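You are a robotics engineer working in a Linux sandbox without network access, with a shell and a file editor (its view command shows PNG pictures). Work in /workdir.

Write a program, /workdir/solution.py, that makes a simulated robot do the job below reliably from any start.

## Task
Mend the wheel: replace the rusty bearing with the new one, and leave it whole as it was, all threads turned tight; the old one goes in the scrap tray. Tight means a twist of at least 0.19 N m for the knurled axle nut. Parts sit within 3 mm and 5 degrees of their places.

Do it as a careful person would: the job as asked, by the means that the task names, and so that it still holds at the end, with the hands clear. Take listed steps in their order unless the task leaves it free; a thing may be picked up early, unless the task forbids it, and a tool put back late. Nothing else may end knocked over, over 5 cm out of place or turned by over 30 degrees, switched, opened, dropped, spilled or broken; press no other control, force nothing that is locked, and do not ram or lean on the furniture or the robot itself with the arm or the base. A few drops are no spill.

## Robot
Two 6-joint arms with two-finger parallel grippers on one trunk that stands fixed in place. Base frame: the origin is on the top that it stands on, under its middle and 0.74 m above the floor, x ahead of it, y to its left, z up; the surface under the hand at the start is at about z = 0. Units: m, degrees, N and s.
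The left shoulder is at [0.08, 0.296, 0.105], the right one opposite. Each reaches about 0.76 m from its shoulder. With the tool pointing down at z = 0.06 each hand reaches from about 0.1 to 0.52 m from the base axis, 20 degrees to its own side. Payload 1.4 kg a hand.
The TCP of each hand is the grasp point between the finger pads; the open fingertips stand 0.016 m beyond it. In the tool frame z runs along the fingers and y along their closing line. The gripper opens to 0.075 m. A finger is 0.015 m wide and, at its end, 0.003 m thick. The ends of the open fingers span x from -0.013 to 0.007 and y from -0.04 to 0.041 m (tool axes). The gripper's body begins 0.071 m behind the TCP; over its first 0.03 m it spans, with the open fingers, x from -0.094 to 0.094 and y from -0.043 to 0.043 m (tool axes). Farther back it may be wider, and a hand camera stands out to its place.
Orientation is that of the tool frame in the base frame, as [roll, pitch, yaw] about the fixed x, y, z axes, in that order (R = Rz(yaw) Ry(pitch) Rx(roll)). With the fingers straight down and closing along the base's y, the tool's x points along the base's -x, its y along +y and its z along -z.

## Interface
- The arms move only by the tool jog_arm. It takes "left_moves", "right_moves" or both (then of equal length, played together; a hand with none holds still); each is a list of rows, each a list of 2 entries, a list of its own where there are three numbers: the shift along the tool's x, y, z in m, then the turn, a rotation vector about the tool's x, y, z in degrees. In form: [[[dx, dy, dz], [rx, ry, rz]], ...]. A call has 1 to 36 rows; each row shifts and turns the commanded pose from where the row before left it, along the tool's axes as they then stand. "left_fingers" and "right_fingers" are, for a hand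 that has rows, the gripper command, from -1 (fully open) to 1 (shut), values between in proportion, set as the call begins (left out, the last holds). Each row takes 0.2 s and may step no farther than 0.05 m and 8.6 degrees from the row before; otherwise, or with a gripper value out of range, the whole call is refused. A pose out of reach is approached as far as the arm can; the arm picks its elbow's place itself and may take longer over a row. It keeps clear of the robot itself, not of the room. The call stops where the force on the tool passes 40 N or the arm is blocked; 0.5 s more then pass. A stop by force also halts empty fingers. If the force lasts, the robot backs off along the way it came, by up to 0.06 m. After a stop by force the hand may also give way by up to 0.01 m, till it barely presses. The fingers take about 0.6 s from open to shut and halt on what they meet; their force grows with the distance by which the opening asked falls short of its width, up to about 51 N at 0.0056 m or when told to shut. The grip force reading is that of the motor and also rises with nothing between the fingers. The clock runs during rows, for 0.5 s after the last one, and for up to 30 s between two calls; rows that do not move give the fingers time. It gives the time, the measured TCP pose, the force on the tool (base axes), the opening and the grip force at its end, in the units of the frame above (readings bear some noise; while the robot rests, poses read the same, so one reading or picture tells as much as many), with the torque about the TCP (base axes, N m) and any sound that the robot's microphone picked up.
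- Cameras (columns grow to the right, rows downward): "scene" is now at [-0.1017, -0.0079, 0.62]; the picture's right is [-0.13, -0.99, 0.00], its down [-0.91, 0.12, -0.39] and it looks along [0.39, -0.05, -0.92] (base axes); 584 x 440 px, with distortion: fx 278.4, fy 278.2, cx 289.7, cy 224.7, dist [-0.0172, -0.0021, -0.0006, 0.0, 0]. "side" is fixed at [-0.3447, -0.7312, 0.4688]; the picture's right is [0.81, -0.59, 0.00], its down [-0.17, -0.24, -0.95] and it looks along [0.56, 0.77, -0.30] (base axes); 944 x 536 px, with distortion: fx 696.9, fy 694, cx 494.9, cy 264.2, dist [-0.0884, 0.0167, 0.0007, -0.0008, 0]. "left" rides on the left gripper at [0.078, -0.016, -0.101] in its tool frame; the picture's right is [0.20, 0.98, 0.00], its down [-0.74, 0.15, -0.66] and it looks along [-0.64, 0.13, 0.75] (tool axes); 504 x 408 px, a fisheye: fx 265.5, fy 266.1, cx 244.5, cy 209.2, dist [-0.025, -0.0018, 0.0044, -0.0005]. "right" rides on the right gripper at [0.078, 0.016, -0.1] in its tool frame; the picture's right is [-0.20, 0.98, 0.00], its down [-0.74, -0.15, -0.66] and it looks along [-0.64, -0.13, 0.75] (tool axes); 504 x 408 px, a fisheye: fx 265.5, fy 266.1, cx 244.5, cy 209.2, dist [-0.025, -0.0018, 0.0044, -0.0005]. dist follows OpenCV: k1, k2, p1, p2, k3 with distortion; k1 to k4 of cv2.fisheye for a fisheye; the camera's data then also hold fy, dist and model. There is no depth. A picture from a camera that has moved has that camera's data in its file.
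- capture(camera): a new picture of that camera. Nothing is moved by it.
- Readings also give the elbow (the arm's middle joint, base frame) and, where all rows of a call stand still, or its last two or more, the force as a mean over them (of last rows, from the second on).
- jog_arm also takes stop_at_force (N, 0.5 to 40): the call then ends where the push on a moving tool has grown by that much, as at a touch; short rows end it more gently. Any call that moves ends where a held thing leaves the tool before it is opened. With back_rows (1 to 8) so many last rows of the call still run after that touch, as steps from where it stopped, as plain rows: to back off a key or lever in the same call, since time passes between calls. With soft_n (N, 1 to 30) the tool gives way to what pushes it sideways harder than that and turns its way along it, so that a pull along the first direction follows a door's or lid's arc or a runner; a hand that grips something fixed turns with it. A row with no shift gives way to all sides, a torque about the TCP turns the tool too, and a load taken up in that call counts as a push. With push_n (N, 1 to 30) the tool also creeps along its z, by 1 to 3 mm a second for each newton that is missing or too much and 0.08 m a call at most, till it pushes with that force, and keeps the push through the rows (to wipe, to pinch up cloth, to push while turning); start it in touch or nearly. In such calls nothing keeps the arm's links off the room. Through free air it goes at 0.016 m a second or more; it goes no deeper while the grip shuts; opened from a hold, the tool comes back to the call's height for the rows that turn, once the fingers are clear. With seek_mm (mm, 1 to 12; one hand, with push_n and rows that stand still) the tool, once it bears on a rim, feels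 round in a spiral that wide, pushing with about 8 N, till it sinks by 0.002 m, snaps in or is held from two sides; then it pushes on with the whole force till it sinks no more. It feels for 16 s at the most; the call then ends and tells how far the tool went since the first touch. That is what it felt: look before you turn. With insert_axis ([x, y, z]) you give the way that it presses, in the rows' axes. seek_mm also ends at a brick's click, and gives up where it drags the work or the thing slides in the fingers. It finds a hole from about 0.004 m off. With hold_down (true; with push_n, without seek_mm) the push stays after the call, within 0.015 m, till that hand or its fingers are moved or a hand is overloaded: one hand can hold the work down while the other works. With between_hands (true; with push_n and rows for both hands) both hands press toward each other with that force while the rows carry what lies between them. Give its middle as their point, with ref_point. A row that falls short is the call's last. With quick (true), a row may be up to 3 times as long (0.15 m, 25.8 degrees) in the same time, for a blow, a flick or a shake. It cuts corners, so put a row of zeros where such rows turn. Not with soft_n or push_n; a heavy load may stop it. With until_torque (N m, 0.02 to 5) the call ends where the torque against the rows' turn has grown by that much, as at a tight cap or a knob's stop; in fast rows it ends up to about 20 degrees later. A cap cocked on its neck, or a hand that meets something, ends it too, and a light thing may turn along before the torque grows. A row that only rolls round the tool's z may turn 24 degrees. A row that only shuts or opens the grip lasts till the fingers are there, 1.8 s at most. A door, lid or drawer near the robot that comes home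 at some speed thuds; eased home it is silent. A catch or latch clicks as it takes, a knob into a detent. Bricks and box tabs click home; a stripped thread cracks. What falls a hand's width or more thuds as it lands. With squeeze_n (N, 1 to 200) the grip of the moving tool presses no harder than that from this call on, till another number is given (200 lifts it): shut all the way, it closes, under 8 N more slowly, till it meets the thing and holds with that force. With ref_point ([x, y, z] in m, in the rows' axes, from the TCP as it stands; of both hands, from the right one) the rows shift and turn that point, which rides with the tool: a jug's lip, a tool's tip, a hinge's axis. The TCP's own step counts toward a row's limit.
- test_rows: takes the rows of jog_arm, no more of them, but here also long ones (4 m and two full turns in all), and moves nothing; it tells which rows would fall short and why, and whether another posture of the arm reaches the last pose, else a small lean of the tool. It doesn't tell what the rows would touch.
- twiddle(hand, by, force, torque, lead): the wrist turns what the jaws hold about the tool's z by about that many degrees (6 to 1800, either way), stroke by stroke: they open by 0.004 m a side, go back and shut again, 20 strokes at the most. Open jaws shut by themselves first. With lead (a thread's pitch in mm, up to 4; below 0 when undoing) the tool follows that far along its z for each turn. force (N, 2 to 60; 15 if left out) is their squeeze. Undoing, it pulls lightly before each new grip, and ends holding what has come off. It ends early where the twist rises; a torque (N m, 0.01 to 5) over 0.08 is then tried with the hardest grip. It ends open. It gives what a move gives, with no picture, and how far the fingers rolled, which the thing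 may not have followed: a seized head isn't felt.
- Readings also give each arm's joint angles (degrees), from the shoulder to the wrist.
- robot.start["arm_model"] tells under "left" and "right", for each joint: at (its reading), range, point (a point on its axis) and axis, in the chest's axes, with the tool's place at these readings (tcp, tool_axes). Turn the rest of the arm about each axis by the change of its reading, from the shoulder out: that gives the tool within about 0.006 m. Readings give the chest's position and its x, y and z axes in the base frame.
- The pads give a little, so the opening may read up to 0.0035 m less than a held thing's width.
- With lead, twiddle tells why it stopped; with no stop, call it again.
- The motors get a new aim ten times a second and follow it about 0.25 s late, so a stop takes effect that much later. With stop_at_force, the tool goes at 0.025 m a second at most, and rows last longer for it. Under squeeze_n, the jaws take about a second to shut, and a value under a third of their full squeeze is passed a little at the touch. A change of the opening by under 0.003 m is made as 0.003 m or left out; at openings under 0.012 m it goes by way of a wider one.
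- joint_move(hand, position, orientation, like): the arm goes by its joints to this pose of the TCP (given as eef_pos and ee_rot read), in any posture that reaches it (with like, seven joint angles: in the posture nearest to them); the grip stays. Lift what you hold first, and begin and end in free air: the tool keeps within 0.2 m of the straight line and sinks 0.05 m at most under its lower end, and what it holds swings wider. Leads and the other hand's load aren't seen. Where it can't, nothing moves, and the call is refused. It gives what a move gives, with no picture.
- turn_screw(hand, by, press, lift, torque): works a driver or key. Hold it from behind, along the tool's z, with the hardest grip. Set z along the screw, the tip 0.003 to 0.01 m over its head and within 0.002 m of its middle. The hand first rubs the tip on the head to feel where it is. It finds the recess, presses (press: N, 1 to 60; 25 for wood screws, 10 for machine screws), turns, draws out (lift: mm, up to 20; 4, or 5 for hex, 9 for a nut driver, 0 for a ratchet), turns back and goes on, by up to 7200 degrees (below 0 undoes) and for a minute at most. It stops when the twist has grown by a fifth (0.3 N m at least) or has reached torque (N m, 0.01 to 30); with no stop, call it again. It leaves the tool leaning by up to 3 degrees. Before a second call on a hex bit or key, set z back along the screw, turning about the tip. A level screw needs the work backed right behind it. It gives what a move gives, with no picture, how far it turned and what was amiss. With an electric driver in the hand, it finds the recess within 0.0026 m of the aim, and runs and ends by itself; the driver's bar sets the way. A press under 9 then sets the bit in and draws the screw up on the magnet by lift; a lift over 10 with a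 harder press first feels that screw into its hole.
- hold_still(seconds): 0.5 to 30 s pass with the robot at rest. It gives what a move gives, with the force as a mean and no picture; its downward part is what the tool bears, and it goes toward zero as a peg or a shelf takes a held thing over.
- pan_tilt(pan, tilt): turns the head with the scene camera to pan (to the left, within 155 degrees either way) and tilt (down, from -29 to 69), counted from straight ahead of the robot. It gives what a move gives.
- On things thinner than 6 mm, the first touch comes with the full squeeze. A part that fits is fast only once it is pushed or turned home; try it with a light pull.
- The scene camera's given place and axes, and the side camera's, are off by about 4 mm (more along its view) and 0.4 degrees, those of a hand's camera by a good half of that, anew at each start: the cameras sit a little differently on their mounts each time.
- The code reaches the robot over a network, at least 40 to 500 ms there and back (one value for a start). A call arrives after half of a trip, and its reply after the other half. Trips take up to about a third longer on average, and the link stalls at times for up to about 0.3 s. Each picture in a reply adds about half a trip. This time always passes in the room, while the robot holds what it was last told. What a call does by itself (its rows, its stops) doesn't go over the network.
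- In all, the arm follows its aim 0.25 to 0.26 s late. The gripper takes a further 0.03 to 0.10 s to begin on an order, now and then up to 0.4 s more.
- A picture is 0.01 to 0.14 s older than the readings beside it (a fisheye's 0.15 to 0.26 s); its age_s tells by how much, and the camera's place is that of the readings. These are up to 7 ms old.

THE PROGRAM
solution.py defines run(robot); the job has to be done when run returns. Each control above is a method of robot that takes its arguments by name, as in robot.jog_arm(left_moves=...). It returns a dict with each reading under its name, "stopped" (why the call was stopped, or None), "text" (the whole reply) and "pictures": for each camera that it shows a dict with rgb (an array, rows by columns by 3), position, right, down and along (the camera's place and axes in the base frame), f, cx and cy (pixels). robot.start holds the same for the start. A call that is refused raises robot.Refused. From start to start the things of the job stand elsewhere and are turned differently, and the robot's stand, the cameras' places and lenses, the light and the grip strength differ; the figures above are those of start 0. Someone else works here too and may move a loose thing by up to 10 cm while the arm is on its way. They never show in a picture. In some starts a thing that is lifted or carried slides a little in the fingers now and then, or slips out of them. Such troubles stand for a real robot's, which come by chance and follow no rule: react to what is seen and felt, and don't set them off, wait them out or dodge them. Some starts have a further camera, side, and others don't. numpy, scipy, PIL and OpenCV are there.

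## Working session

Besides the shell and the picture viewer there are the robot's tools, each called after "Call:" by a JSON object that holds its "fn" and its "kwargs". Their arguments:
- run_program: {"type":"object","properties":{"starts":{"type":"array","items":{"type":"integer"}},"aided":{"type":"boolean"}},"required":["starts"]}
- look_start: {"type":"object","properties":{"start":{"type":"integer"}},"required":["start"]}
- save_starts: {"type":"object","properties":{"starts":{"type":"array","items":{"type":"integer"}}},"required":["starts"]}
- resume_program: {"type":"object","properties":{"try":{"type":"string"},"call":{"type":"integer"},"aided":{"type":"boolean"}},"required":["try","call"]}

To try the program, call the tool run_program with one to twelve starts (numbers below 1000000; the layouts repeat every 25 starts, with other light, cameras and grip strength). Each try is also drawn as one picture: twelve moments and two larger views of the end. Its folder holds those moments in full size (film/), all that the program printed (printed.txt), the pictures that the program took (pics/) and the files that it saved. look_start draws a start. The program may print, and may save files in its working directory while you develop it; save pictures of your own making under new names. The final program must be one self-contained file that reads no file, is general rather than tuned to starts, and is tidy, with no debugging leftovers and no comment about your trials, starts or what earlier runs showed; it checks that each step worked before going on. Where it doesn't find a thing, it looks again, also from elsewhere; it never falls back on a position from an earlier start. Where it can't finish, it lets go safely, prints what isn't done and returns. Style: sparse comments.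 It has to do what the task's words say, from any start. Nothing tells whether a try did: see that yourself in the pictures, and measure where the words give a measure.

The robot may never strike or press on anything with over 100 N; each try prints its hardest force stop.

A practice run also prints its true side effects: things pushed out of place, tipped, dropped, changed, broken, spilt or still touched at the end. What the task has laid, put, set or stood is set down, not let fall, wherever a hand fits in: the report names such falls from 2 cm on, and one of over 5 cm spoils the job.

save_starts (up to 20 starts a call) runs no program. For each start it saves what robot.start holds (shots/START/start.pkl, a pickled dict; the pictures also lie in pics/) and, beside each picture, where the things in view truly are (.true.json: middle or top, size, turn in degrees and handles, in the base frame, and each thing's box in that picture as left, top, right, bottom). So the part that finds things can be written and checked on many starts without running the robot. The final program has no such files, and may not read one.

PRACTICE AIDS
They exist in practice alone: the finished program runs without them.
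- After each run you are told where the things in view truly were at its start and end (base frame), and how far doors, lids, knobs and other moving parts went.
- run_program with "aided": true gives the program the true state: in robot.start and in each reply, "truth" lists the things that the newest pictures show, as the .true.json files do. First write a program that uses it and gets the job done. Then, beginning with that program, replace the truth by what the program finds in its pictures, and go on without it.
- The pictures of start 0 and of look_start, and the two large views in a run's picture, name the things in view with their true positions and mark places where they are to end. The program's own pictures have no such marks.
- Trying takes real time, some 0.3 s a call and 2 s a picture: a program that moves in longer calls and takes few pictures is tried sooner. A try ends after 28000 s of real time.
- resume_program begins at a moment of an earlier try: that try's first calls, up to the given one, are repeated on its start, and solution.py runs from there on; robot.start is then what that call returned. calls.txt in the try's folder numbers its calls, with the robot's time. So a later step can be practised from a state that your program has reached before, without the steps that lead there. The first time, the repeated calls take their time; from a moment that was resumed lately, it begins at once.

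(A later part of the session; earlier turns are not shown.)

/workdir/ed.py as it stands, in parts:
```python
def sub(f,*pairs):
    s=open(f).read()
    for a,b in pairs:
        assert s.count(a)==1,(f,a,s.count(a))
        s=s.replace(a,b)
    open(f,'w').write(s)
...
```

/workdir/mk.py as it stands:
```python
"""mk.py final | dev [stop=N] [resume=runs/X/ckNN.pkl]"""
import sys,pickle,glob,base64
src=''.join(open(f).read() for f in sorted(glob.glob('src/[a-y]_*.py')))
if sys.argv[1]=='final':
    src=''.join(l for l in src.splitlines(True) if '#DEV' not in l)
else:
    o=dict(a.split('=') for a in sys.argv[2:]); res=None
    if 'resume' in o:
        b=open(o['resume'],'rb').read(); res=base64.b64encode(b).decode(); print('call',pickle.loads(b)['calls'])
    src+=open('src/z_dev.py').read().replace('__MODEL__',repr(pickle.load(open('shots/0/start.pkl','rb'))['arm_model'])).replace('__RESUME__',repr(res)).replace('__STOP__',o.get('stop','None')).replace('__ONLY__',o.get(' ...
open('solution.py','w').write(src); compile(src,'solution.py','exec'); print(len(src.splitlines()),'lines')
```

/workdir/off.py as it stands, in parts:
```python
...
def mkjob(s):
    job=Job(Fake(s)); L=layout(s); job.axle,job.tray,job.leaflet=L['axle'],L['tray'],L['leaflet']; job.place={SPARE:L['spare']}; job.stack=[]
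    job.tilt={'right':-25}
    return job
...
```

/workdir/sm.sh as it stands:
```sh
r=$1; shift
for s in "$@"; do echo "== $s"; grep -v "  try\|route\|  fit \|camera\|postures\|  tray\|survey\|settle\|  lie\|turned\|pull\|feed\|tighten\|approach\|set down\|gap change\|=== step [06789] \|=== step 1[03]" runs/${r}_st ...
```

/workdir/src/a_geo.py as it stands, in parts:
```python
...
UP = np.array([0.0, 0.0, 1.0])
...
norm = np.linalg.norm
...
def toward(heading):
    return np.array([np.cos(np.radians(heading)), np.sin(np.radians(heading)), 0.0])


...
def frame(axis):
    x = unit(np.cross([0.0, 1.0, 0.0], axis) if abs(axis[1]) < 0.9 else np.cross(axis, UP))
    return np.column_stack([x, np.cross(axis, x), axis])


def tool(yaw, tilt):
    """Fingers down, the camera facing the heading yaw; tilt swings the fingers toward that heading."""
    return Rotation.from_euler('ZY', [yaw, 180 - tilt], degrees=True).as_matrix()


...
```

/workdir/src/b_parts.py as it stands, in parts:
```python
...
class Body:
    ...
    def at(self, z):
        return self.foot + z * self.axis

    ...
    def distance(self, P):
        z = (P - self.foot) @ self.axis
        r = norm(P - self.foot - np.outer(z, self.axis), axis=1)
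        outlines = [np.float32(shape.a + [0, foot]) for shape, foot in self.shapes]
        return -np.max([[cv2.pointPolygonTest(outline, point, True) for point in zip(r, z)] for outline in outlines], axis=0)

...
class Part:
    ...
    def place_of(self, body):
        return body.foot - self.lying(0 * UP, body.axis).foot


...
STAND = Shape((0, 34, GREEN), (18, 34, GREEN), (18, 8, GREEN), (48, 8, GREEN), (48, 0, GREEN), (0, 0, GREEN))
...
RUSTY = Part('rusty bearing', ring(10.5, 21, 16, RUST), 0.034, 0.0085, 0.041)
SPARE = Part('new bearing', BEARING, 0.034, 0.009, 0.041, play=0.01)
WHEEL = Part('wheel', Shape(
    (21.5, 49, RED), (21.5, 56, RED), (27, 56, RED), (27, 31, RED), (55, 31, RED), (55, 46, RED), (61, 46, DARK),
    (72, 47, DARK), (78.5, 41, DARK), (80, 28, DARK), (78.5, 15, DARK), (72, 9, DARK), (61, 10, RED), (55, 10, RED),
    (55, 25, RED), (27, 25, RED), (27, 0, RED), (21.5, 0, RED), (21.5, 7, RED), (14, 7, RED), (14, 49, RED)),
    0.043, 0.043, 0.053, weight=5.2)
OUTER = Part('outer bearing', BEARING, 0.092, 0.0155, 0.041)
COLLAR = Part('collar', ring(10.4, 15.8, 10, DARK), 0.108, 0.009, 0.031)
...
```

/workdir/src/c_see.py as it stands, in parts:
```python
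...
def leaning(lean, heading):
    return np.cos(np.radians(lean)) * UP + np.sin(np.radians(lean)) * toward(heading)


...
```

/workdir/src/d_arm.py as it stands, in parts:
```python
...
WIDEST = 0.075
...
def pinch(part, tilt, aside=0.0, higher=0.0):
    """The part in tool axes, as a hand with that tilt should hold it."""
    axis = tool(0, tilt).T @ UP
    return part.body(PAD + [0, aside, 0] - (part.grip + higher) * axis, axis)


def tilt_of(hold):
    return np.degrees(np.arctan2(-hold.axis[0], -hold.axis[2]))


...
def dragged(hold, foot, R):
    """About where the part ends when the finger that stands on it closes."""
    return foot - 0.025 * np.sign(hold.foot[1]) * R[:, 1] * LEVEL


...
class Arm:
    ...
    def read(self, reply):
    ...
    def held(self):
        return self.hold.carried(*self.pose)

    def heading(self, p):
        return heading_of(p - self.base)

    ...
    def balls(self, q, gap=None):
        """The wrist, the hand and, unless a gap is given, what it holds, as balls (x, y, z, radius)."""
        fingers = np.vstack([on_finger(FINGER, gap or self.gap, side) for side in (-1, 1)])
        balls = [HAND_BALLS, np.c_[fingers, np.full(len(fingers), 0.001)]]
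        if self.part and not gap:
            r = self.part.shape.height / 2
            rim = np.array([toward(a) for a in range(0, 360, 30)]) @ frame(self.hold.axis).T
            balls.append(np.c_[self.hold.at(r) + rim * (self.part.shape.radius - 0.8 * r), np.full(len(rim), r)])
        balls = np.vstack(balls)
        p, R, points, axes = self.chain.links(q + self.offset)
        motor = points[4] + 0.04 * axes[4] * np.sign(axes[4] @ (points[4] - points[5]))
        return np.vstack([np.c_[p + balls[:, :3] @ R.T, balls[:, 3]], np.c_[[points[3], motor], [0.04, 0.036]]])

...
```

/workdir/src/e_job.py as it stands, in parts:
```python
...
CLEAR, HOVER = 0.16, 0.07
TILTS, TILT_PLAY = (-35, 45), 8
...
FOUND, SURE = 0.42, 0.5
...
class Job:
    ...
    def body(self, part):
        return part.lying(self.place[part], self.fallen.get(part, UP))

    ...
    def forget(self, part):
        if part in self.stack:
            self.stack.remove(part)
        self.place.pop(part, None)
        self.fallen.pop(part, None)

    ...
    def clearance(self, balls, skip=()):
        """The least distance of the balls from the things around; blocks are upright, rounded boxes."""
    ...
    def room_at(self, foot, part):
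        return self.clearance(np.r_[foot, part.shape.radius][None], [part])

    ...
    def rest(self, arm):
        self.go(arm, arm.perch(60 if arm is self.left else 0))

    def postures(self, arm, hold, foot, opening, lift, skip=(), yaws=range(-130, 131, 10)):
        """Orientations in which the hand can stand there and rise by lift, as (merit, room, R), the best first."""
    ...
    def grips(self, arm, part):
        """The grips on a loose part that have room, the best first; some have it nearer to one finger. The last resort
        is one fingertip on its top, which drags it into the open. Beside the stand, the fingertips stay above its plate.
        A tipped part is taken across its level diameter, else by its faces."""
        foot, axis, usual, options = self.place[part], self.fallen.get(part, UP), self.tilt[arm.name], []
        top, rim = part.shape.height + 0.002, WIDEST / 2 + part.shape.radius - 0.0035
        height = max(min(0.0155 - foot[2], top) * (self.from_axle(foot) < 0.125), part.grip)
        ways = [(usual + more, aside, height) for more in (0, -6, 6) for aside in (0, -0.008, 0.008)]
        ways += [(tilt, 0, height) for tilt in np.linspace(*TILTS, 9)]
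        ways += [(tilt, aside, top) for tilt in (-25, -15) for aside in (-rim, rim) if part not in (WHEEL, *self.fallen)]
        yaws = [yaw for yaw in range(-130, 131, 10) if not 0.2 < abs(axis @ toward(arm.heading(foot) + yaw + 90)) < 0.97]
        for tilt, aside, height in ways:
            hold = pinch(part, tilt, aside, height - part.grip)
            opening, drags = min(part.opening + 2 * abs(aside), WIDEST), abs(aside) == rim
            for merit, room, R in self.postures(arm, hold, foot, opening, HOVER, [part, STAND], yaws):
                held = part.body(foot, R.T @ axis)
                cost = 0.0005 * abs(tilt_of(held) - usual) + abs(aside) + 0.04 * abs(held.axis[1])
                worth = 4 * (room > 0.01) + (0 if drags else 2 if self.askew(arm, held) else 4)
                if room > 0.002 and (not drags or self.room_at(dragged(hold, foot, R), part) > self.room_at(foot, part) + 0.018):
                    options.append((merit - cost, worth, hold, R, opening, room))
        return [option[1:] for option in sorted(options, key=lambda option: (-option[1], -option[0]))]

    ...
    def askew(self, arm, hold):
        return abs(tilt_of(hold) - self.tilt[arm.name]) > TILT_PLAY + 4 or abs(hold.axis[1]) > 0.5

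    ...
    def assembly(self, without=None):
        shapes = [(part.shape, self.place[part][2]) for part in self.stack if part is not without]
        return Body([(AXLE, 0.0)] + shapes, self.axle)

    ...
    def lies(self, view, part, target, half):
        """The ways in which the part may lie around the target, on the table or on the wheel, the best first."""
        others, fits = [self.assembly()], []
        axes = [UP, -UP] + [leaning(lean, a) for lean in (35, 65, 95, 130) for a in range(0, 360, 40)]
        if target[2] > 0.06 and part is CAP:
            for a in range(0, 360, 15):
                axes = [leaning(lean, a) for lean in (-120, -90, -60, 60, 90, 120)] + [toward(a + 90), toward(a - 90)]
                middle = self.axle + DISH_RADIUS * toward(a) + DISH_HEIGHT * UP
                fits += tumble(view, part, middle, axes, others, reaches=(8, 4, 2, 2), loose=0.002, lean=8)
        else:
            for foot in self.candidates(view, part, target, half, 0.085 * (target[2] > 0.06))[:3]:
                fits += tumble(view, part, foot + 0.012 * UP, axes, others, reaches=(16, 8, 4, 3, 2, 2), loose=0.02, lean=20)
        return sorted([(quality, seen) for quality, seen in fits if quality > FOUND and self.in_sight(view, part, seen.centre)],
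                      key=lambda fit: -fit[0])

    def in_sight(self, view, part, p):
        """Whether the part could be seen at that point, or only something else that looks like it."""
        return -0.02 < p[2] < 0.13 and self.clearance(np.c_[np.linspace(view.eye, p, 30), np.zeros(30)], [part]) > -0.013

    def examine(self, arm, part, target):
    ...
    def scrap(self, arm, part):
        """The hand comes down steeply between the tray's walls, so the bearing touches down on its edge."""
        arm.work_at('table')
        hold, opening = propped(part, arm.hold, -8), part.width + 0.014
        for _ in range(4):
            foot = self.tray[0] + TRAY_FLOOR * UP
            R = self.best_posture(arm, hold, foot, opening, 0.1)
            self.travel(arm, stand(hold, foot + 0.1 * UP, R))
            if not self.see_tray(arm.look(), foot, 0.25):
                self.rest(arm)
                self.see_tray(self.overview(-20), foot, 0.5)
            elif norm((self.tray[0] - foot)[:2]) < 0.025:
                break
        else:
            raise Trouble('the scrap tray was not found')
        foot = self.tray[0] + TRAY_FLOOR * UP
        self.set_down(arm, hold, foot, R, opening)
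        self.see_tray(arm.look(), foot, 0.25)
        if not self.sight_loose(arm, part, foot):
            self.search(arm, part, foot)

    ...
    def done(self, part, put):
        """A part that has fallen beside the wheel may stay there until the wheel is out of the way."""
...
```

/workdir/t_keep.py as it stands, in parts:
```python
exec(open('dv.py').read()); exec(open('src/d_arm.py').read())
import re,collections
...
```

```bash
cd /workdir && N=400 W=150 sh sm.sh 052 15 | grep -A70 "step 4 " | head -100
```

```text
 403 === step 4 taking off the outer bearing call 239 real 464
 413   on axle outer bearing q=0.60 [-0.2  0.2 92.1] seat 92.0 lean 0.0
 421   grip outer bearing gap 40.8 60.1 TRUE [165  50  93] t1 y-91
 430   !! heard: thud gap 74.5
 431 DROP outer bearing from [289.2 288.7 124.4] to [(array([133., -99.,   8.]), 0), (array([289., 282.,  18.]), 0)] axle 0.05 pic 82
outer bearing: test drop
 439   sweep [289.2 288.7   0. ] True
 439    glimpse 0.47 [394.8 220.6  14.6]
 442   sweep [265.4 221.2   0. ] True
 442    glimpse 0.64 [397.3 210.4  14.4]
 451   examine [397.3 210.4  14.4] 2 TRUE [289 282  10] t0 y-26
 457   sweep [265.4 378.8   0. ] True
 457    glimpse 0.77 [405.4 231.9  17.5]
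 467   examine [405.4 231.9  17.5] 2 TRUE [289 282  10] t0 y-26
 472   sweep [159.9 104.    0. ] True
 472    glimpse 0.56 [394.6 208.9  16.1]
 482   examine [394.6 208.9  16.1] 2 TRUE [289 282  10] t0 y-26
 493   sweep [159.9 496.    0. ] True
 498   sweep [508.1 128.    0. ] True
 503   sweep [166.  46.   0.] True
 503    glimpse 0.68 [395.2 204.8  13.1]
 514   examine [395.2 204.8  13.1] 2 TRUE [289 282  10] t0 y-26
 521   sweep [508.1 472.    0. ] True
 521    glimpse 0.45 [538.8 247.9  14.7]
 530   sweep [ 3.1 87.5  0. ] True
 530    glimpse 1.00 [ -19.6 -138.6   15.6]
 548   examine [ -19.6 -138.6   15.6] 2 TRUE [133 -99   0] t0 y-135
 562   sweep [  3.1 512.5   0. ] True
 572   sweep [ 277.9 -127.7    0. ] True
 579   sweep [277.9 727.7   0. ] True
 579    glimpse 0.93 [327.  767.2  12.2]
 589   examine [327.  767.2  12.2] 2 TRUE [289 282  10] t0 y-26
 608   sweep [ -64.2 -163.6    0. ] True
 608    glimpse 0.63 [ 142.7 -123.7   10.9]
 619   examine [ 142.7 -123.7   10.9] 2 TRUE [133 -99   0] t0 y-135
 629   sweep [-64.2 763.6   0. ] True
 629    glimpse 0.67 [-314.6  891.    33.4]
 639   examine [-314.6  891.    33.4] 2 TRUE [289 282  10] t0 y-26
 644 === step 5 taking off the wheel call 364 real 711
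 652   on axle wheel q=0.83 [-0.2  0.  43.2] seat 43.0 lean 0.8
 659   grip wheel gap 53.4 60.3 TRUE [165  50  43] t0 y-90
 690   chose tilt 13 yaw 0 aside 0 room 40 passing 40 grade 13
 701   grip nut gap 39.1 60.5 TRUE [233 136   0] t0 y-43
 730   sweep [113. 173.   0.] True
 735   sweep [159.9 104.    0. ] True
 735    glimpse 0.62 [399.  220.4  21.9]
 745   examine [399.  220.4  21.9] 2 TRUE [289 282  10] t0 y-26
 751   sweep [166.  46.   0.] True
 751    glimpse 0.59 [-66.   44.5  11.3]
 766   examine [-66.   44.5  11.3] 2 TRUE [133 -99   0] t0 y-135
 770   sweep [ 3.1 87.5  0. ] True
 770    glimpse 1.00 [ -20.7 -138.    12.7]
 788   examine [ -20.7 -138.    12.7] 2 TRUE [133 -99   0] t0 y-135
 797   sweep [265.4 221.2   0. ] True
 797    glimpse 0.69 [402.2 225.5  20.2]
 806   examine [402.2 225.5  20.2] 2 TRUE [289 282  10] t0 y-26
 810   sweep [265.4 378.8   0. ] True
 810    glimpse 0.61 [392.7 219.4  13.7]
 820   examine [392.7 219.4  13.7] 2 TRUE [289 282  10] t0 y-26
 826   sweep [159.9 496.    0. ] True
 832   sweep [ 277.9 -127.7    0. ] True
 841   sweep [  3.1 512.5   0. ] True
 852   sweep [ -64.2 -163.6    0. ] True
 859   sweep [508.1 128.    0. ] True
 859    glimpse 0.88 [545.7 258.9   0.5]
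 869   examine [545.7 258.9   0.5] 2 TRUE [289 282  10] t0 y-26
 875   sweep [508.1 472.    0. ] True
 880   sweep [277.9 727.7   0. ] True
 880    glimpse 0.70 [227.2 777.6   4.5]
 890   examine [227.2 777.6   4.5] 2 TRUE [289 282  10] t0 y-26
 903   chose tilt 35 yaw 20 aside 0 room 74 passing 56 grade 11
```

```bash
cd /workdir && cat off.py; grep -A14 "389   examine" runs/052_start8/log.txt | cut -c1-150; grep -A16 "373   examine" runs/052_start14/log.txt | cut -c1-150;  grep -A12 "662   examine" runs/052_start12/log.txt | cut -c1-150; grep survey runs/052_start12/log.txt
```

```text
import pickle,json,glob
src=''.join(open(f).read() for f in sorted(glob.glob('/workdir/src/[a-y]_*.py')))
exec(''.join(l for l in src.splitlines(True) if '#DEV' not in l))
np.set_printoptions(precision=1, suppress=True, linewidth=200)
def things(s):
    T={}
    for f in glob.glob(f'/workdir/shots/{s}/pics/*.true.json'):
        for t in json.load(open(f))['things']:
            if 'centre' in t: T[t['name']+('0' if t['name']=='bearing' and t['centre'][2]<0.05 else '')]=t
    return T
def layout(s):
    T=things(s); L=T['leaflet']
    return dict(axle=np.array(T['sack truck wheel']['centre'])*LEVEL, spare=np.array(T['bearing0']['centre'])*LEVEL,
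                tray=(np.array(T['scrap tray']['centre'])*LEVEL,T['scrap tray']['yaw']), leaflet=(np.array(L['centre'])*LEVEL-0.0965*toward(L['yaw']+90),L['yaw']+90))
class Fake:
    Refused=KeyError
    def __init__(s,n): s.start=pickle.load(open(f'/workdir/shots/{n}/start.pkl','rb'))
    def test_rows(s,**k): return dict(text='')
def mkjob(s):
    job=Job(Fake(s)); L=layout(s); job.axle,job.tray,job.leaflet=L['axle'],L['tray'],L['leaflet']; job.place={SPARE:L['spare']}; job.stack=[]
    job.tilt={'right':-25}
    return job
if __name__=='__main__':
    import sys
    for s in map(int,sys.argv[1:]):
        job=mkjob(s); arm=job.right; foot=job.place[SPARE]; print(s,foot*1000,job.tray)
        print('     '+''.join('%4d'%y for y in range(-130,131,10)))
        for opening in (0.067,0.057):
          for tilt in (-39,-31,-25,-19,-10,5,15):
            hold=pinch(SPARE,tilt); line='%4d '%tilt
            for yaw in range(-130,131,10):
                P=job.postures(arm,hold,foot,opening,HOVER,[SPARE],[yaw])
                line+='%4.0f'%(P[0][1]*1000) if P else '   -'
            print(line)
 389   examine [162.  56.  90.] 2 TRUE [234  82   0] t180 y-93
 389    lie 0.64 0.20 score 0.40 lean 71 to -2 [233.2  61.   91.5] [4.  4.3 2.2]
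 389    lie 0.60 0.21 score 0.38 lean 69 to 1 [232.8  64.9  93. ] [3.7 3.8 2.4]
 389    lie 0.55 0.75 score 0.63 lean 50 to -77 [177.  -11.3  85.1] [-1.1 -0.1 -2.2]
 389    lie 0.50 0.45 score 0.39 lean 47 to -96 [153.8  -9.2 103.4] [ 4.9 -5.5  4.5]
 389    lie 0.47 0.12 score 0.28 lean 70 to 68 [170.3 127.1 111.1] [ 1.4  4.6 -0.1]
 389    lie 0.47 0.15 score 0.29 lean 84 to 74 [173.5 136.3  87.6] [-1.9 -0.9  0.2]
 389 route left [226.2 217.1 211. ] vias 0 room 33
 401   approach [177.5 -13.3  77.7] [ 1.9 -1.4  1.4 -0.4  0.3 -0.8]
collar: the left hand cannot get to the collar
 401 route left [167.5 475.1 211.4] vias 0 room 114
 407 route right [ 237.3 -220.7  212.5] vias 0 room 118
 409   approach [177.5 -13.3  77.7] [ 1.7  1.1 -0.6 -0.1  3.1  0.1]
collar: the right hand cannot get to the collar
 409 route right [ 274.3 -302.4  212.2] vias 0 room 119
 373   examine [162.  50.  90.] 2 TRUE [194  76  84] t55 y-72
 373    lie 0.83 0.81 score 0.81 lean 54 to 47 [193.2  74.6  87.3] [ 1.1  0.3 -0.7]
 373    lie 0.81 0.81 score 0.80 lean 54 to 47 [193.1  74.6  87.4] [ 1.   0.3 -0.7]
 373    lie 0.81 0.82 score 0.80 lean 54 to 47 [193.1  74.6  87.4] [ 1.1  0.1 -1. ]
 373    lie 0.61 0.29 score 0.45 lean 53 to -177 [188.7  69.8  84.2] [-3.4 -3.3 -1.8]
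 373    lie 0.61 0.26 score 0.43 lean 52 to -174 [188.3  69.8  85. ] [-3.5 -4.  -2.1]
 373    lie 0.60 0.26 score 0.42 lean 52 to -175 [188.6  69.5  84.6] [-3.3 -4.  -2. ]
 373    lie 0.57 0.35 score 0.43 lean 75 to 79 [193.7  69.9  79.9] [0.8 1.7 0.1]
 373    lie 0.46 0.35 score 0.40 lean 78 to 90 [191.2  69.4  82.4] [-0.4  0.5 -0.4]
 373    lie 0.72 0.27 score 0.47 lean 51 to -78 [175.  -10.9 104.1] [ 0.9 -3.6  3.6]
 373    lie 0.63 0.32 score 0.40 lean 49 to -99 [139.8  -5.6 109.7] [-1.3 -2.5  2.8]
 373    lie 0.59 0.65 score 0.59 lean 49 to -80 [170.  -15.6  89.2] [ 0.9  0.3 -2.1]
 373    lie 0.56 0.31 score 0.43 lean 55 to -102 [140.5  -7.2 106.5] [-2.1 -1.3  1.4]
 373    lie 0.54 0.04 score 0.29 lean 56 to 68 [ 92.3 -43.9  81.9] [-1.6 -0.5  1. ]
 373    lie 0.50 0.08 score 0.28 lean 50 to -92 [ 94.6 -44.5  77.8] [-1.6  2.3 -2. ]
 373    lie 0.44 0.23 score 0.32 lean 17 to -93 [105.  -53.   65.6] [ 7.9 -2.3  1.1]
 373 route left [229.  217.8 210.6] vias 0 room 32
 662   examine [344.2 -25.6  12.6] 2 TRUE [335 -33  12] t90 y-31
 662    lie 0.58 0.56 score 0.57 lean 90 to 60 [332.1 -37.1  16.8] [-2.2  2.  -2.3]
 662    lie 0.47 0.07 score 0.26 lean 62 to 6 [329.6  58.   26.4] [ 3.9 -2.6  2.4]
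 662    lie 0.45 0.18 score 0.31 lean 47 to -121 [338.3 -32.7   8.2] [ 0.8 -3.9 -0.4]
 662 route right [ 228.9 -224.6  210.1] vias 0 room 28
 670   approach [332.1 -37.1   8.3] [ 0.6 -0.6  1.1  0.3  0.9 -2.9]
rusty bearing: the right hand cannot get to the rusty bearing
 670 route right [ 264.9 -302.8  210.2] vias 0 room 114
 674 route left [229.3 219.4 213.8] vias 0 room 102
 679   approach [332.1 -37.1   8.3] [ 1.3  0.3 -0.4  1.   1.2  0.7]
rusty bearing: the left hand cannot get to the rusty bearing
 679 route left [165.6 478.4 213.7] vias 0 room 98
 686 route right [ 228.9 -224.6  210.1] vias 0 room 114
  18 survey [158.  96.   0.] (array([ 0.3, -0.2,  0. ]), 90) (array([0.3, 0.1, 0. ]), 2) [ 0.3 -0.   0. ]
```

```bash
cd /workdir && cat > t_case.py <<'E'
from off import *
def table(job,arm,part,opening,height=None):
    foot,axis=job.place[part],job.fallen[part]
    yaws=[y for y in range(-130,131,10) if not 0.35<abs(axis@toward(arm.heading(foot)+y+90))<0.95]
    print(arm.name,opening,'   '+''.join('%5d'%y for y in yaws)); print(' '*13+''.join('%5.2f'%abs(axis@toward(arm.heading(foot)+y+90)) for y in yaws))
    for tilt in np.linspace(-45,55,11):
        hold=pinch(part,tilt); line='%12d '%tilt
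        for yaw in yaws:
            P=job.postures(arm,hold,foot,opening,HOVER,[part,STAND],[yaw])
            line+='%5.0f'%(P[0][1]*1000) if P else '    -'
        print(line)
job=mkjob(14); job.tilt['left']=13
job.stack=[RUSTY,WHEEL,OUTER]
for p in job.stack: job.place[p]=job.axle+p.seat*UP
b=COLLAR.body(np.array([.193,.0746,.0873])-0.005*leaning(54,47),leaning(54,47)); job.place[COLLAR]=COLLAR.place_of(b); job.fallen[COLLAR]=b.axis
for arm in (job.left,job.right):
    for o in (0.057,0.044): table(job,arm,COLLAR,o)
job=mkjob(12); job.tilt['left']=13; print(job.leaflet,job.place)
job.place[RUSTY]=np.array([.332,-.037,.0083]); job.fallen[RUSTY]=leaning(90,60)
for arm in (job.right,job.left):
    for o in (0.067,): table(job,arm,RUSTY,o)
E
python3 t_case.py
```

```text
left 0.057      -90  -80  -70  -60  -50   90  100  110  120  130
              0.22 0.08 0.06 0.20 0.33 0.22 0.08 0.06 0.20 0.33
         -45     -    -    -    -    -    -    -   -2   -5   -6
         -35     -    -    -    -    -    -    4    1   -3   -6
         -25     -    -    -    -    -    -    4    0   -4   -7
         -15    -5    -    -    -    -   -1    3   -1   -4   -8
          -5    -6   -3    -    -    -   -2    2   -1   -5    -
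           5    -5   -2   -5   -8   -9   -3    1    -    -    -
          15    -4   -1   -4   -7   -9   -3    -    -    -    -
          25     -    0   -3   -6   -9    -    -    -    -    -
          35     -    2   -2   -5   -8    -    -    -    -    -
          45     -    -   -1   -4   -8    -    -    -    -    -
          55     -    -    1   -3   -7    -    -    -    -    -
left 0.044      -90  -80  -70  -60  -50   90  100  110  120  130
              0.22 0.08 0.06 0.20 0.33 0.22 0.08 0.06 0.20 0.33
         -45     -    -    -    -    -    -    -   -4   -5   -5
         -35     -    -    -    -    -    -    2    1   -0   -3
         -25     -    -    -    -    -    -    6    4    1   -3
         -15    -5    -    -    -    -    3    7    4    0   -2
          -5    -3    1    -    -    -    2    6    3   -0    -
           5    -5    2   -4  -10  -10    2    5    -    -    -
          15    -3    3   -3   -3   -5    1    -    -    -    -
          25     -    4    1   -2   -4    -    -    -    -    -
          35     -    5    2   -1   -3    -    -    -    -    -
          45     -    -    4    1   -2    -    -    -    -    -
          55     -    -    2    2   -1    -    -    -    -    -
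right 0.057      -40  -30  -20  -10    0
              0.23 0.09 0.05 0.19 0.32
         -45     -    -    -    -    -
         -35     -    -    -    -    -
         -25     -    -    -    -    -
         -15     -    -    -    -    -
          -5     -    -    -    -    -
           5     -    -    -    -    -
          15    -4    0   -3   -6   -7
          25    -4   -1   -3   -6   -6
          35    -5   -1   -4   -5   -6
          45    -4   -2   -4   -4   -7
          55    -7   -3   -3   -4   -7
right 0.044      -40  -30  -20  -10    0
              0.23 0.09 0.05 0.19 0.32
         -45     -    -    -    -    -
         -35     -    -    -    -    -
         -25     -    -    -    -    -
         -15     -    -    -    -    -
          -5     -    -    -    -    -
           5     -    -    -    -    -
          15     1    4    1   -2   -4
          25    -0    3    1   -2   -5
          35    -1    2    0   -3   -6
          45    -2   -0   -3   -4   -6
          55    -7   -3   -3   -3   -8
(array([0.3, 0.1, 0. ]), 2.0) {<off.Part object at 0x7f3371de9810>: array([ 0.3, -0.1,  0. ])}
right 0.067      -90  -80  -70  -60    0   10   20   30   90  100  110  120
              0.96 0.99 1.00 0.97 0.27 0.10 0.07 0.24 0.96 0.99 1.00 0.97
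         -45   -35    -    -    -    -    -    -    -  -28  -31  -10   -4
         -35   -36    -    -    -    -    -    -    -  -16  -13   -9   -4
         -25   -37  -48    -    -    -    -    -    -  -17  -13   -9   -5
         -15   -57  -68  -82    -    -    -    -    -  -17  -14  -10   -5
          -5   -37  -43  -48  -51    -    -  -34  -28  -17  -14  -11  -15
           5   -27  -27  -26  -21  -27  -27  -24  -20  -17  -24  -34    -
          15   -15  -13   -9   -3  -14  -16  -19  -20  -17  -13  -28    -
          25   -15  -11   -7   -2  -13  -16  -19  -20  -21  -27    -    -
          35   -15  -11   -7   -2  -13  -16  -19  -20  -48    -    -    -
          45   -15  -11   -7   -2  -13  -16  -19  -21  -48    -    -    -
          55     -    -    -    -    -    -    -    -    -    -    -    -
left 0.067      -80  -70  -60  -50   10   20   30  100  110  120  130
              0.19 0.02 0.15 0.32 0.98 1.00 0.99 0.19 0.02 0.15 0.32
         -45     -    -    -    -    -    -    -  -98 -113  -85    -
         -35     -    -    -    -    -    -    - -110  -90  -66    -
         -25     -    -    -    -    -    -    -  -82  -66  -52    -
         -15     -    -    -    -    -    -    -  -56  -50  -41    -
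          -5   -17    -    -    -    -    -    -  -41  -37  -31    -
           5   -18  -19  -21  -22  -27  -27  -24  -27  -26    -    -
          15   -37  -24  -21  -22  -14  -11   -7  -15    -    -    -
          25   -55  -41  -24  -22  -13   -9   -5    -    -    -    -
          35   -73  -56  -38  -24  -13   -9   -5    -    -    -    -
          45   -88  -71  -52  -31  -13   -9   -5    -    -    -    -
          55     -    -    -    -    -    -    -    -    -    -    -
```

```bash
cd /workdir && cp -r src old/src_ctx7_start && cat ed.py && python3 - <<'E'
from ed import *
f='src/e_job.py'
sub(f,("""        ways = [(usual + more, aside, height) for more in (0, -6, 6) for aside in (0, -0.008, 0.008)]
        ways += [(tilt, 0, height) for tilt in np.linspace(*TILTS, 9)]
        ways += [(tilt, aside, top) for tilt in (-25, -15) for aside in (-rim, rim) if part not in (WHEEL, *self.fallen)]
        yaws = [yaw for yaw in range(-130, 131, 10) if not 0.2 < abs(axis @ toward(arm.heading(foot) + yaw + 90)) < 0.97]
        for tilt, aside, height in ways:
            hold = pinch(part, tilt, aside, height - part.grip)
            opening, drags = min(part.opening + 2 * abs(aside), WIDEST), abs(aside) == rim
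""","""        facing = {yaw: abs(axis @ toward(arm.heading(foot) + yaw + 90)) for yaw in range(-130, 131, 10)}
        across, faces = [yaw for yaw in facing if facing[yaw] < 0.2], [yaw for yaw in facing if facing[yaw] > 0.96]
        ways = [(usual + more, aside, height, part.opening, across) for more in (0, -6, 6) for aside in (0, -0.008, 0.008)]
        openings = [(part.opening, across)]
        if part in self.fallen:
            openings += [(part.width + 0.013, across), (part.shape.height + 0.028, faces)]
        elif part is not WHEEL:
            ways += [(tilt, aside, top, WIDEST, across) for tilt in (-25, -15) for aside in (-rim, rim)]
        ways += [(tilt, 0, height, *opening) for tilt in np.linspace(*TILTS, 9) for opening in openings]
        for tilt, aside, height, usual_opening, yaws in ways:
            hold = pinch(part, tilt, aside, height - part.grip)
            opening, drags = min(usual_opening + 2 * abs(aside), WIDEST), abs(aside) == rim
"""),
("""cost = 0.0005 * abs(tilt_of(held) - usual) + abs(aside) + 0.04 * abs(held.axis[1])
""","""cost = 0.0005 * abs(tilt_of(held) - usual) + abs(aside) + 0.04 * abs(held.axis[1]) + 0.01 * (opening < part.opening)
"""),
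("""if quality > FOUND and self.in_sight(view, part, seen.centre)],""","""if quality > FOUND and self.credible(view, part, seen)],"""),
("""    def in_sight(self, view, part, p):
        \"\"\"Whether the part could be seen at that point, or only something else that looks like it.\"\"\"
        return -0.02 < p[2] < 0.13 and self.clearance(np.c_[np.linspace(view.eye, p, 30), np.zeros(30)], [part]) > -0.013
""","""    def credible(self, view, part, seen):
        \"\"\"Whether the part could lie there and be seen, or only something else that looks like it.\"\"\"
        middle = seen.at(part.shape.height / 2)
        sight = np.c_[np.linspace(view.eye, middle, 30), np.zeros(30)]
        return (-0.02 < middle[2] < 0.13 and min(norm(middle - arm.base) for arm in (self.left, self.right)) < 0.6
                and self.clearance(sight, [part]) > -0.013
                and self.assembly().distance(circle(middle, seen.axis, part.shape.radius)).min() > -0.007)
"""),
("""                    self.rest(arm)
                    if put == self.park and self.done(part, put):
""","""                    self.rest(arm)
                    if part in self.fallen:
                        self.forget(part)
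                    if put == self.park and self.done(part, put):
"""))
sub('src/a_geo.py',("""def tool(yaw, tilt):""","""def circle(middle, axis, radius, count=12):
    return middle + radius * np.array([toward(360 * i / count) for i in range(count)]) @ frame(axis).T


def tool(yaw, tilt):"""))
sub('src/d_arm.py',("""            rim = np.array([toward(a) for a in range(0, 360, 30)]) @ frame(self.hold.axis).T
            balls.append(np.c_[self.hold.at(r) + rim * (self.part.shape.radius - 0.8 * r), np.full(len(rim), r)])
""","""            rim = circle(self.hold.at(r), self.hold.axis, self.part.shape.radius - 0.8 * r)
            balls.append(np.c_[rim, np.full(len(rim), r)])
"""))
E
cat >> t_case.py <<'E'
def show(job,arm,part):
    for worth,hold,R,opening,room in job.grips(arm,part)[:6]:
        print(arm.name,worth,'tilt %.0f yaw %.0f opening %.0f room %.0f'%(tilt_of(hold),(np.degrees(np.arctan2(-R[0, 1], R[1, 1])) - arm.heading(job.place[part]) + 180) % 360 - 180,opening*1000,room*1000))
show(job,job.right,RUSTY); show(job,job.left,RUSTY)
job=mkjob(14); job.tilt['left']=13
job.stack=[RUSTY,WHEEL,OUTER]
for p in job.stack: job.place[p]=job.axle+p.seat*UP
job.place[COLLAR]=COLLAR.place_of(b); job.fallen[COLLAR]=b.axis
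show(job,job.left,COLLAR); show(job,job.right,COLLAR)
for m,a in (((.193,.0746,.0873),(54,47)),((.180,-.0173,.0851),(50,-77)),((.173,-.0156,.0892),(49,-80))):
    print(job.assembly().distance(circle(np.array(m),leaning(*a),0.0158)).min())
E
python3 t_case.py | tail -24
```

```text
def sub(f,*pairs):
    s=open(f).read()
    for a,b in pairs:
        assert s.count(a)==1,(f,a,s.count(a))
        s=s.replace(a,b)
    open(f,'w').write(s)
def between(f,a,b,new):
    s=open(f).read(); i=s.index(a); j=s.index(b,i); open(f,'w').write(s[:i]+new+s[j:])
left 0.067      -80  -70  -60  -50   10   20   30  100  110  120  130
              0.19 0.02 0.15 0.32 0.98 1.00 0.99 0.19 0.02 0.15 0.32
         -45     -    -    -    -    -    -    -  -98 -113  -85    -
         -35     -    -    -    -    -    -    - -110  -90  -66    -
         -25     -    -    -    -    -    -    -  -82  -66  -52    -
         -15     -    -    -    -    -    -    -  -56  -50  -41    -
          -5   -17    -    -    -    -    -    -  -41  -37  -31    -
           5   -18  -19  -21  -22  -27  -27  -24  -27  -26    -    -
          15   -37  -24  -21  -22  -14  -11   -7  -15    -    -    -
          25   -55  -41  -24  -22  -13   -9   -5    -    -    -    -
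          35   -73  -56  -38  -24  -13   -9   -5    -    -    -    -
          45   -88  -71  -52  -31  -13   -9   -5    -    -    -    -
          55     -    -    -    -    -    -    -    -    -    -    -
left 4 tilt -35 yaw 100 opening 57 room 4
left 4 tilt -35 yaw 100 opening 44 room 2
left 2 tilt -25 yaw 100 opening 57 room 4
left 2 tilt -15 yaw 100 opening 57 room 3
left 2 tilt -25 yaw 110 opening 44 room 4
left 2 tilt -25 yaw 100 opening 44 room 6
right 2 tilt 15 yaw -30 opening 44 room 4
right 2 tilt 25 yaw -30 opening 44 room 3
0.0005271583795547485
-0.005021425797291707
-0.005113816608525211
```

```bash
cd /workdir && sed -i 's/part.shape.radius)).min() > -0.007)/part.shape.radius)).min() > -0.004)/' src/e_job.py && grep -A12 "   approach" runs/052_start14/log.txt | sed -n 1,30p | cut -c1-170; cat > t_case2.py <<'E'
exec(open('t_case.py').read().split('job=mkjob(14)')[0])
job=mkjob(12); job.tilt['left']=13
job.place[RUSTY]=np.array([.332,-.037,.0083]); job.fallen[RUSTY]=leaning(90,60)
print(job.leaflet[0]*1000, job.place[SPARE]*1000)
for o in (0.044,0.054): table(job,job.right,RUSTY,o)
job.leaflet=None
for o in (0.044,0.054): table(job,job.right,RUSTY,o)
E
python3 t_case2.py
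```

```text
 385   approach [194.4  76.   79.6] [1.1 0.4 0.2 0.5 0.3 0.3]
collar: the left hand cannot get to the collar
 385 route left [166.8 478.5 210.4] vias 0 room 116
 391 route right [ 230.8 -217.8  212.1] vias 0 room 117
 393   approach [194.4  76.   79.6] [ 0.6  0.3 -0.   0.2 -0.2 -0.3]
collar: the right hand cannot get to the collar
 393 route right [ 269.5 -297.6  212. ] vias 0 room 116
 397 route left [229.  217.8 210.6] vias 0 room 116
 402   approach [194.4  76.   79.6] [1.1 0.4 0.2 0.5 0.3 0.3]
collar: the left hand cannot get to the collar
 402 route left [166.8 478.5 210.4] vias 0 room 116
 408 route right [ 230.8 -217.8  212.1] vias 0 room 117
 410   approach [194.4  76.   79.6] [ 0.6  0.3 -0.   0.2 -0.2 -0.3]
collar: the right hand cannot get to the collar
 410 route right [ 269.5 -297.6  212. ] vias 0 room 117
 414 route left [229.  217.8 210.6] vias 0 room 116
 419   approach [194.4  76.   79.6] [1.1 0.4 0.2 0.5 0.3 0.3]
collar: the left hand cannot get to the collar
 419 route left [166.8 478.5 210.4] vias 0 room 116
 425 route right [ 230.8 -217.8  212.1] vias 0 room 117
 427   approach [194.4  76.   79.6] [ 0.6  0.3 -0.   0.2 -0.2 -0.3]
collar: the right hand cannot get to the collar
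 427 route right [ 269.5 -297.6  212. ] vias 0 room 117
 431 route left [229.  217.8 210.6] vias 0 room 116
 436   approach [194.4  76.   79.6] [1.1 0.4 0.2 0.5 0.3 0.3]
collar: the left hand cannot get to the collar
 436 route left [166.8 478.5 210.4] vias 0 room 116
 442 route right [ 230.8 -217.8  212.1] vias 0 room 117
 444   approach [194.4  76.   79.6] [ 0.6  0.3 -0.   0.2 -0.2 -0.3]
collar: the right hand cannot get to the collar
[347.6 139.6   0. ] [274. -50.   0.]
right 0.044      -90  -80  -70  -60    0   10   20   30   90  100  110  120
              0.96 0.99 1.00 0.97 0.27 0.10 0.07 0.24 0.96 0.99 1.00 0.97
         -45   -27    -    -    -    -    -    -    -  -28  -31  -10   -3
         -35   -28    -    -    -    -    -    -    -   -8   -7   -4   -1
         -25   -32  -48    -    -    -    -    -    -   -9   -7   -5   -2
         -15   -57  -68  -82    -    -    -    -    -   -9   -7   -5   -2
          -5   -37  -43  -48  -51    -    -  -25  -18   -9   -7  -11  -15
           5   -19  -21  -21  -18  -20  -18  -15  -11  -13  -24  -34    -
          15    -8   -7   -4   -0   -7   -8  -10  -11   -9  -13  -28    -
          25    -7   -5   -2    1   -6   -8  -10  -11  -21  -27    -    -
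          35    -7   -5   -2    1   -6   -8  -10  -11  -48    -    -    -
          45    -7   -5   -2    1  -12   -8  -10  -15  -48    -    -    -
          55     -    -    -    -    -    -    -    -    -    -    -    -
right 0.054      -90  -80  -70  -60    0   10   20   30   90  100  110  120
              0.96 0.99 1.00 0.97 0.27 0.10 0.07 0.24 0.96 0.99 1.00 0.97
         -45   -31    -    -    -    -    -    -    -  -28  -31  -10   -3
         -35   -31    -    -    -    -    -    -    -  -12   -9   -6   -2
         -25   -33  -48    -    -    -    -    -    -  -12  -10   -7   -3
         -15   -57  -68  -82    -    -    -    -    -  -13  -10   -7   -3
          -5   -37  -43  -48  -51    -    -  -29  -22  -13  -10  -11  -15
           5   -23  -24  -23  -20  -23  -22  -19  -15  -13  -24  -34    -
          15   -11  -10   -6   -2  -10  -12  -14  -15  -12  -13  -28    -
          25   -11   -8   -4   -0   -9  -12  -14  -15  -21  -27    -    -
          35   -11   -8   -4   -0   -9  -12  -14  -15  -48    -    -    -
          45   -11   -8   -4   -0  -12  -12  -14  -15  -48    -    -    -
          55     -    -    -    -    -    -    -    -    -    -    -    -
right 0.044      -90  -80  -70  -60    0   10   20   30   90  100  110  120
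              0.96 0.99 1.00 0.97 0.27 0.10 0.07 0.24 0.96 0.99 1.00 0.97
         -45    12    -    -    -    -    -    -    -  -28  -31  -10   -3
         -35    12    -    -    -    -    -    -    -    2    2    2    2
         -25    12   14    -    -    -    -    -    -    8    8    8    8
         -15    12   15   18    -    -    -    -    -   13   13   13   13
          -5    13   15   19   23    -    -   15   12   17   18   18   19
           5    14   16   20   24   23   19   15   13   16   19   23    -
          15    14   17   21   25   24   20   16   14   15   19   22    -
          25    15   16   18   21   20   17   16   15   15   18    -    -
          35    13   13   14   17   10   14   13    6   14    -    -    -
          45     9    9   10   13  -12    5    5  -15   14    -    -    -
          55     -    -    -    -    -    -    -    -    -    -    -    -
right 0.054      -90  -80  -70  -60    0   10   20   30   90  100  110  120
              0.96 0.99 1.00 0.97 0.27 0.10 0.07 0.24 0.96 0.99 1.00 0.97
         -45     8    -    -    -    -    -    -    -  -28  -31  -10   -3
         -35     8    -    -    -    -    -    -    -    2    2    2    2
         -25     8   12    -    -    -    -    -    -    8    8    8    8
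         -15     9   12   17    -    -    -    -    -   13   13   13   13
          -5     9   13   18   23    -    -   12    9   14   18   18   19
           5    10   14   19   24   22   17   13    9   13   17   22    -
          15    11   15   20   25   24   18   14   10   12   16   21    -
          25    12   16   18   21   20   17   15   11   11   16    -    -
          35    12   12   14   17   10   13   12    6   11    -    -    -
          45     8    8   10   13  -12    5    5  -15   11    -    -    -
          55     -    -    -    -    -    -    -    -    -    -    -    -
```

```bash
cd /workdir && python3 - <<'E'
from ed import *
f='src/e_job.py'
sub(f,("""                worth = 4 * (room > 0.01) + (0 if drags else 2 if self.askew(arm, held) else 4)
                if room > 0.002 and (not drags or self.room_at(dragged(hold, foot, R), part) > self.room_at(foot, part) + 0.018):
""","""                worth = 4 * (room > 0.01) + (0 if drags or room < 0.002 else 2 if self.askew(arm, held) else 4)
                helps = not drags or self.room_at(dragged(hold, foot, R), part) > self.room_at(foot, part) + 0.018
                if helps and room > (-0.004 if part in self.fallen else 0.002):
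"""))
E
python3 t_case.py | tail -24; python3 mk.py dev
```

```text
right 0 tilt 15 yaw -60 opening 44 room -0
right 0 tilt 25 yaw -60 opening 44 room 1
right 0 tilt 25 yaw -70 opening 44 room -2
left 0 tilt 45 yaw 20 opening 44 room -4
left 0 tilt 35 yaw 20 opening 44 room -4
left 0 tilt 25 yaw 20 opening 44 room -4
left 0 tilt 15 yaw 30 opening 44 room -3
left 0 tilt 25 yaw 30 opening 44 room -1
left 0 tilt 35 yaw 30 opening 44 room -1
left 4 tilt -35 yaw 100 opening 57 room 4
left 4 tilt -35 yaw 100 opening 44 room 2
left 2 tilt -25 yaw 100 opening 57 room 4
left 2 tilt -15 yaw 100 opening 57 room 3
left 2 tilt -25 yaw 110 opening 44 room 4
left 2 tilt -25 yaw 100 opening 44 room 6
right 2 tilt 15 yaw -30 opening 44 room 4
right 2 tilt 25 yaw -30 opening 44 room 3
right 0 tilt 15 yaw -30 opening 57 room 0
right 0 tilt 15 yaw -20 opening 57 room -3
right 0 tilt 25 yaw -30 opening 57 room -1
right 0 tilt 25 yaw -20 opening 57 room -3
0.0005271583795547485
-0.005021425797291707
-0.005113816608525211
1760 lines
```

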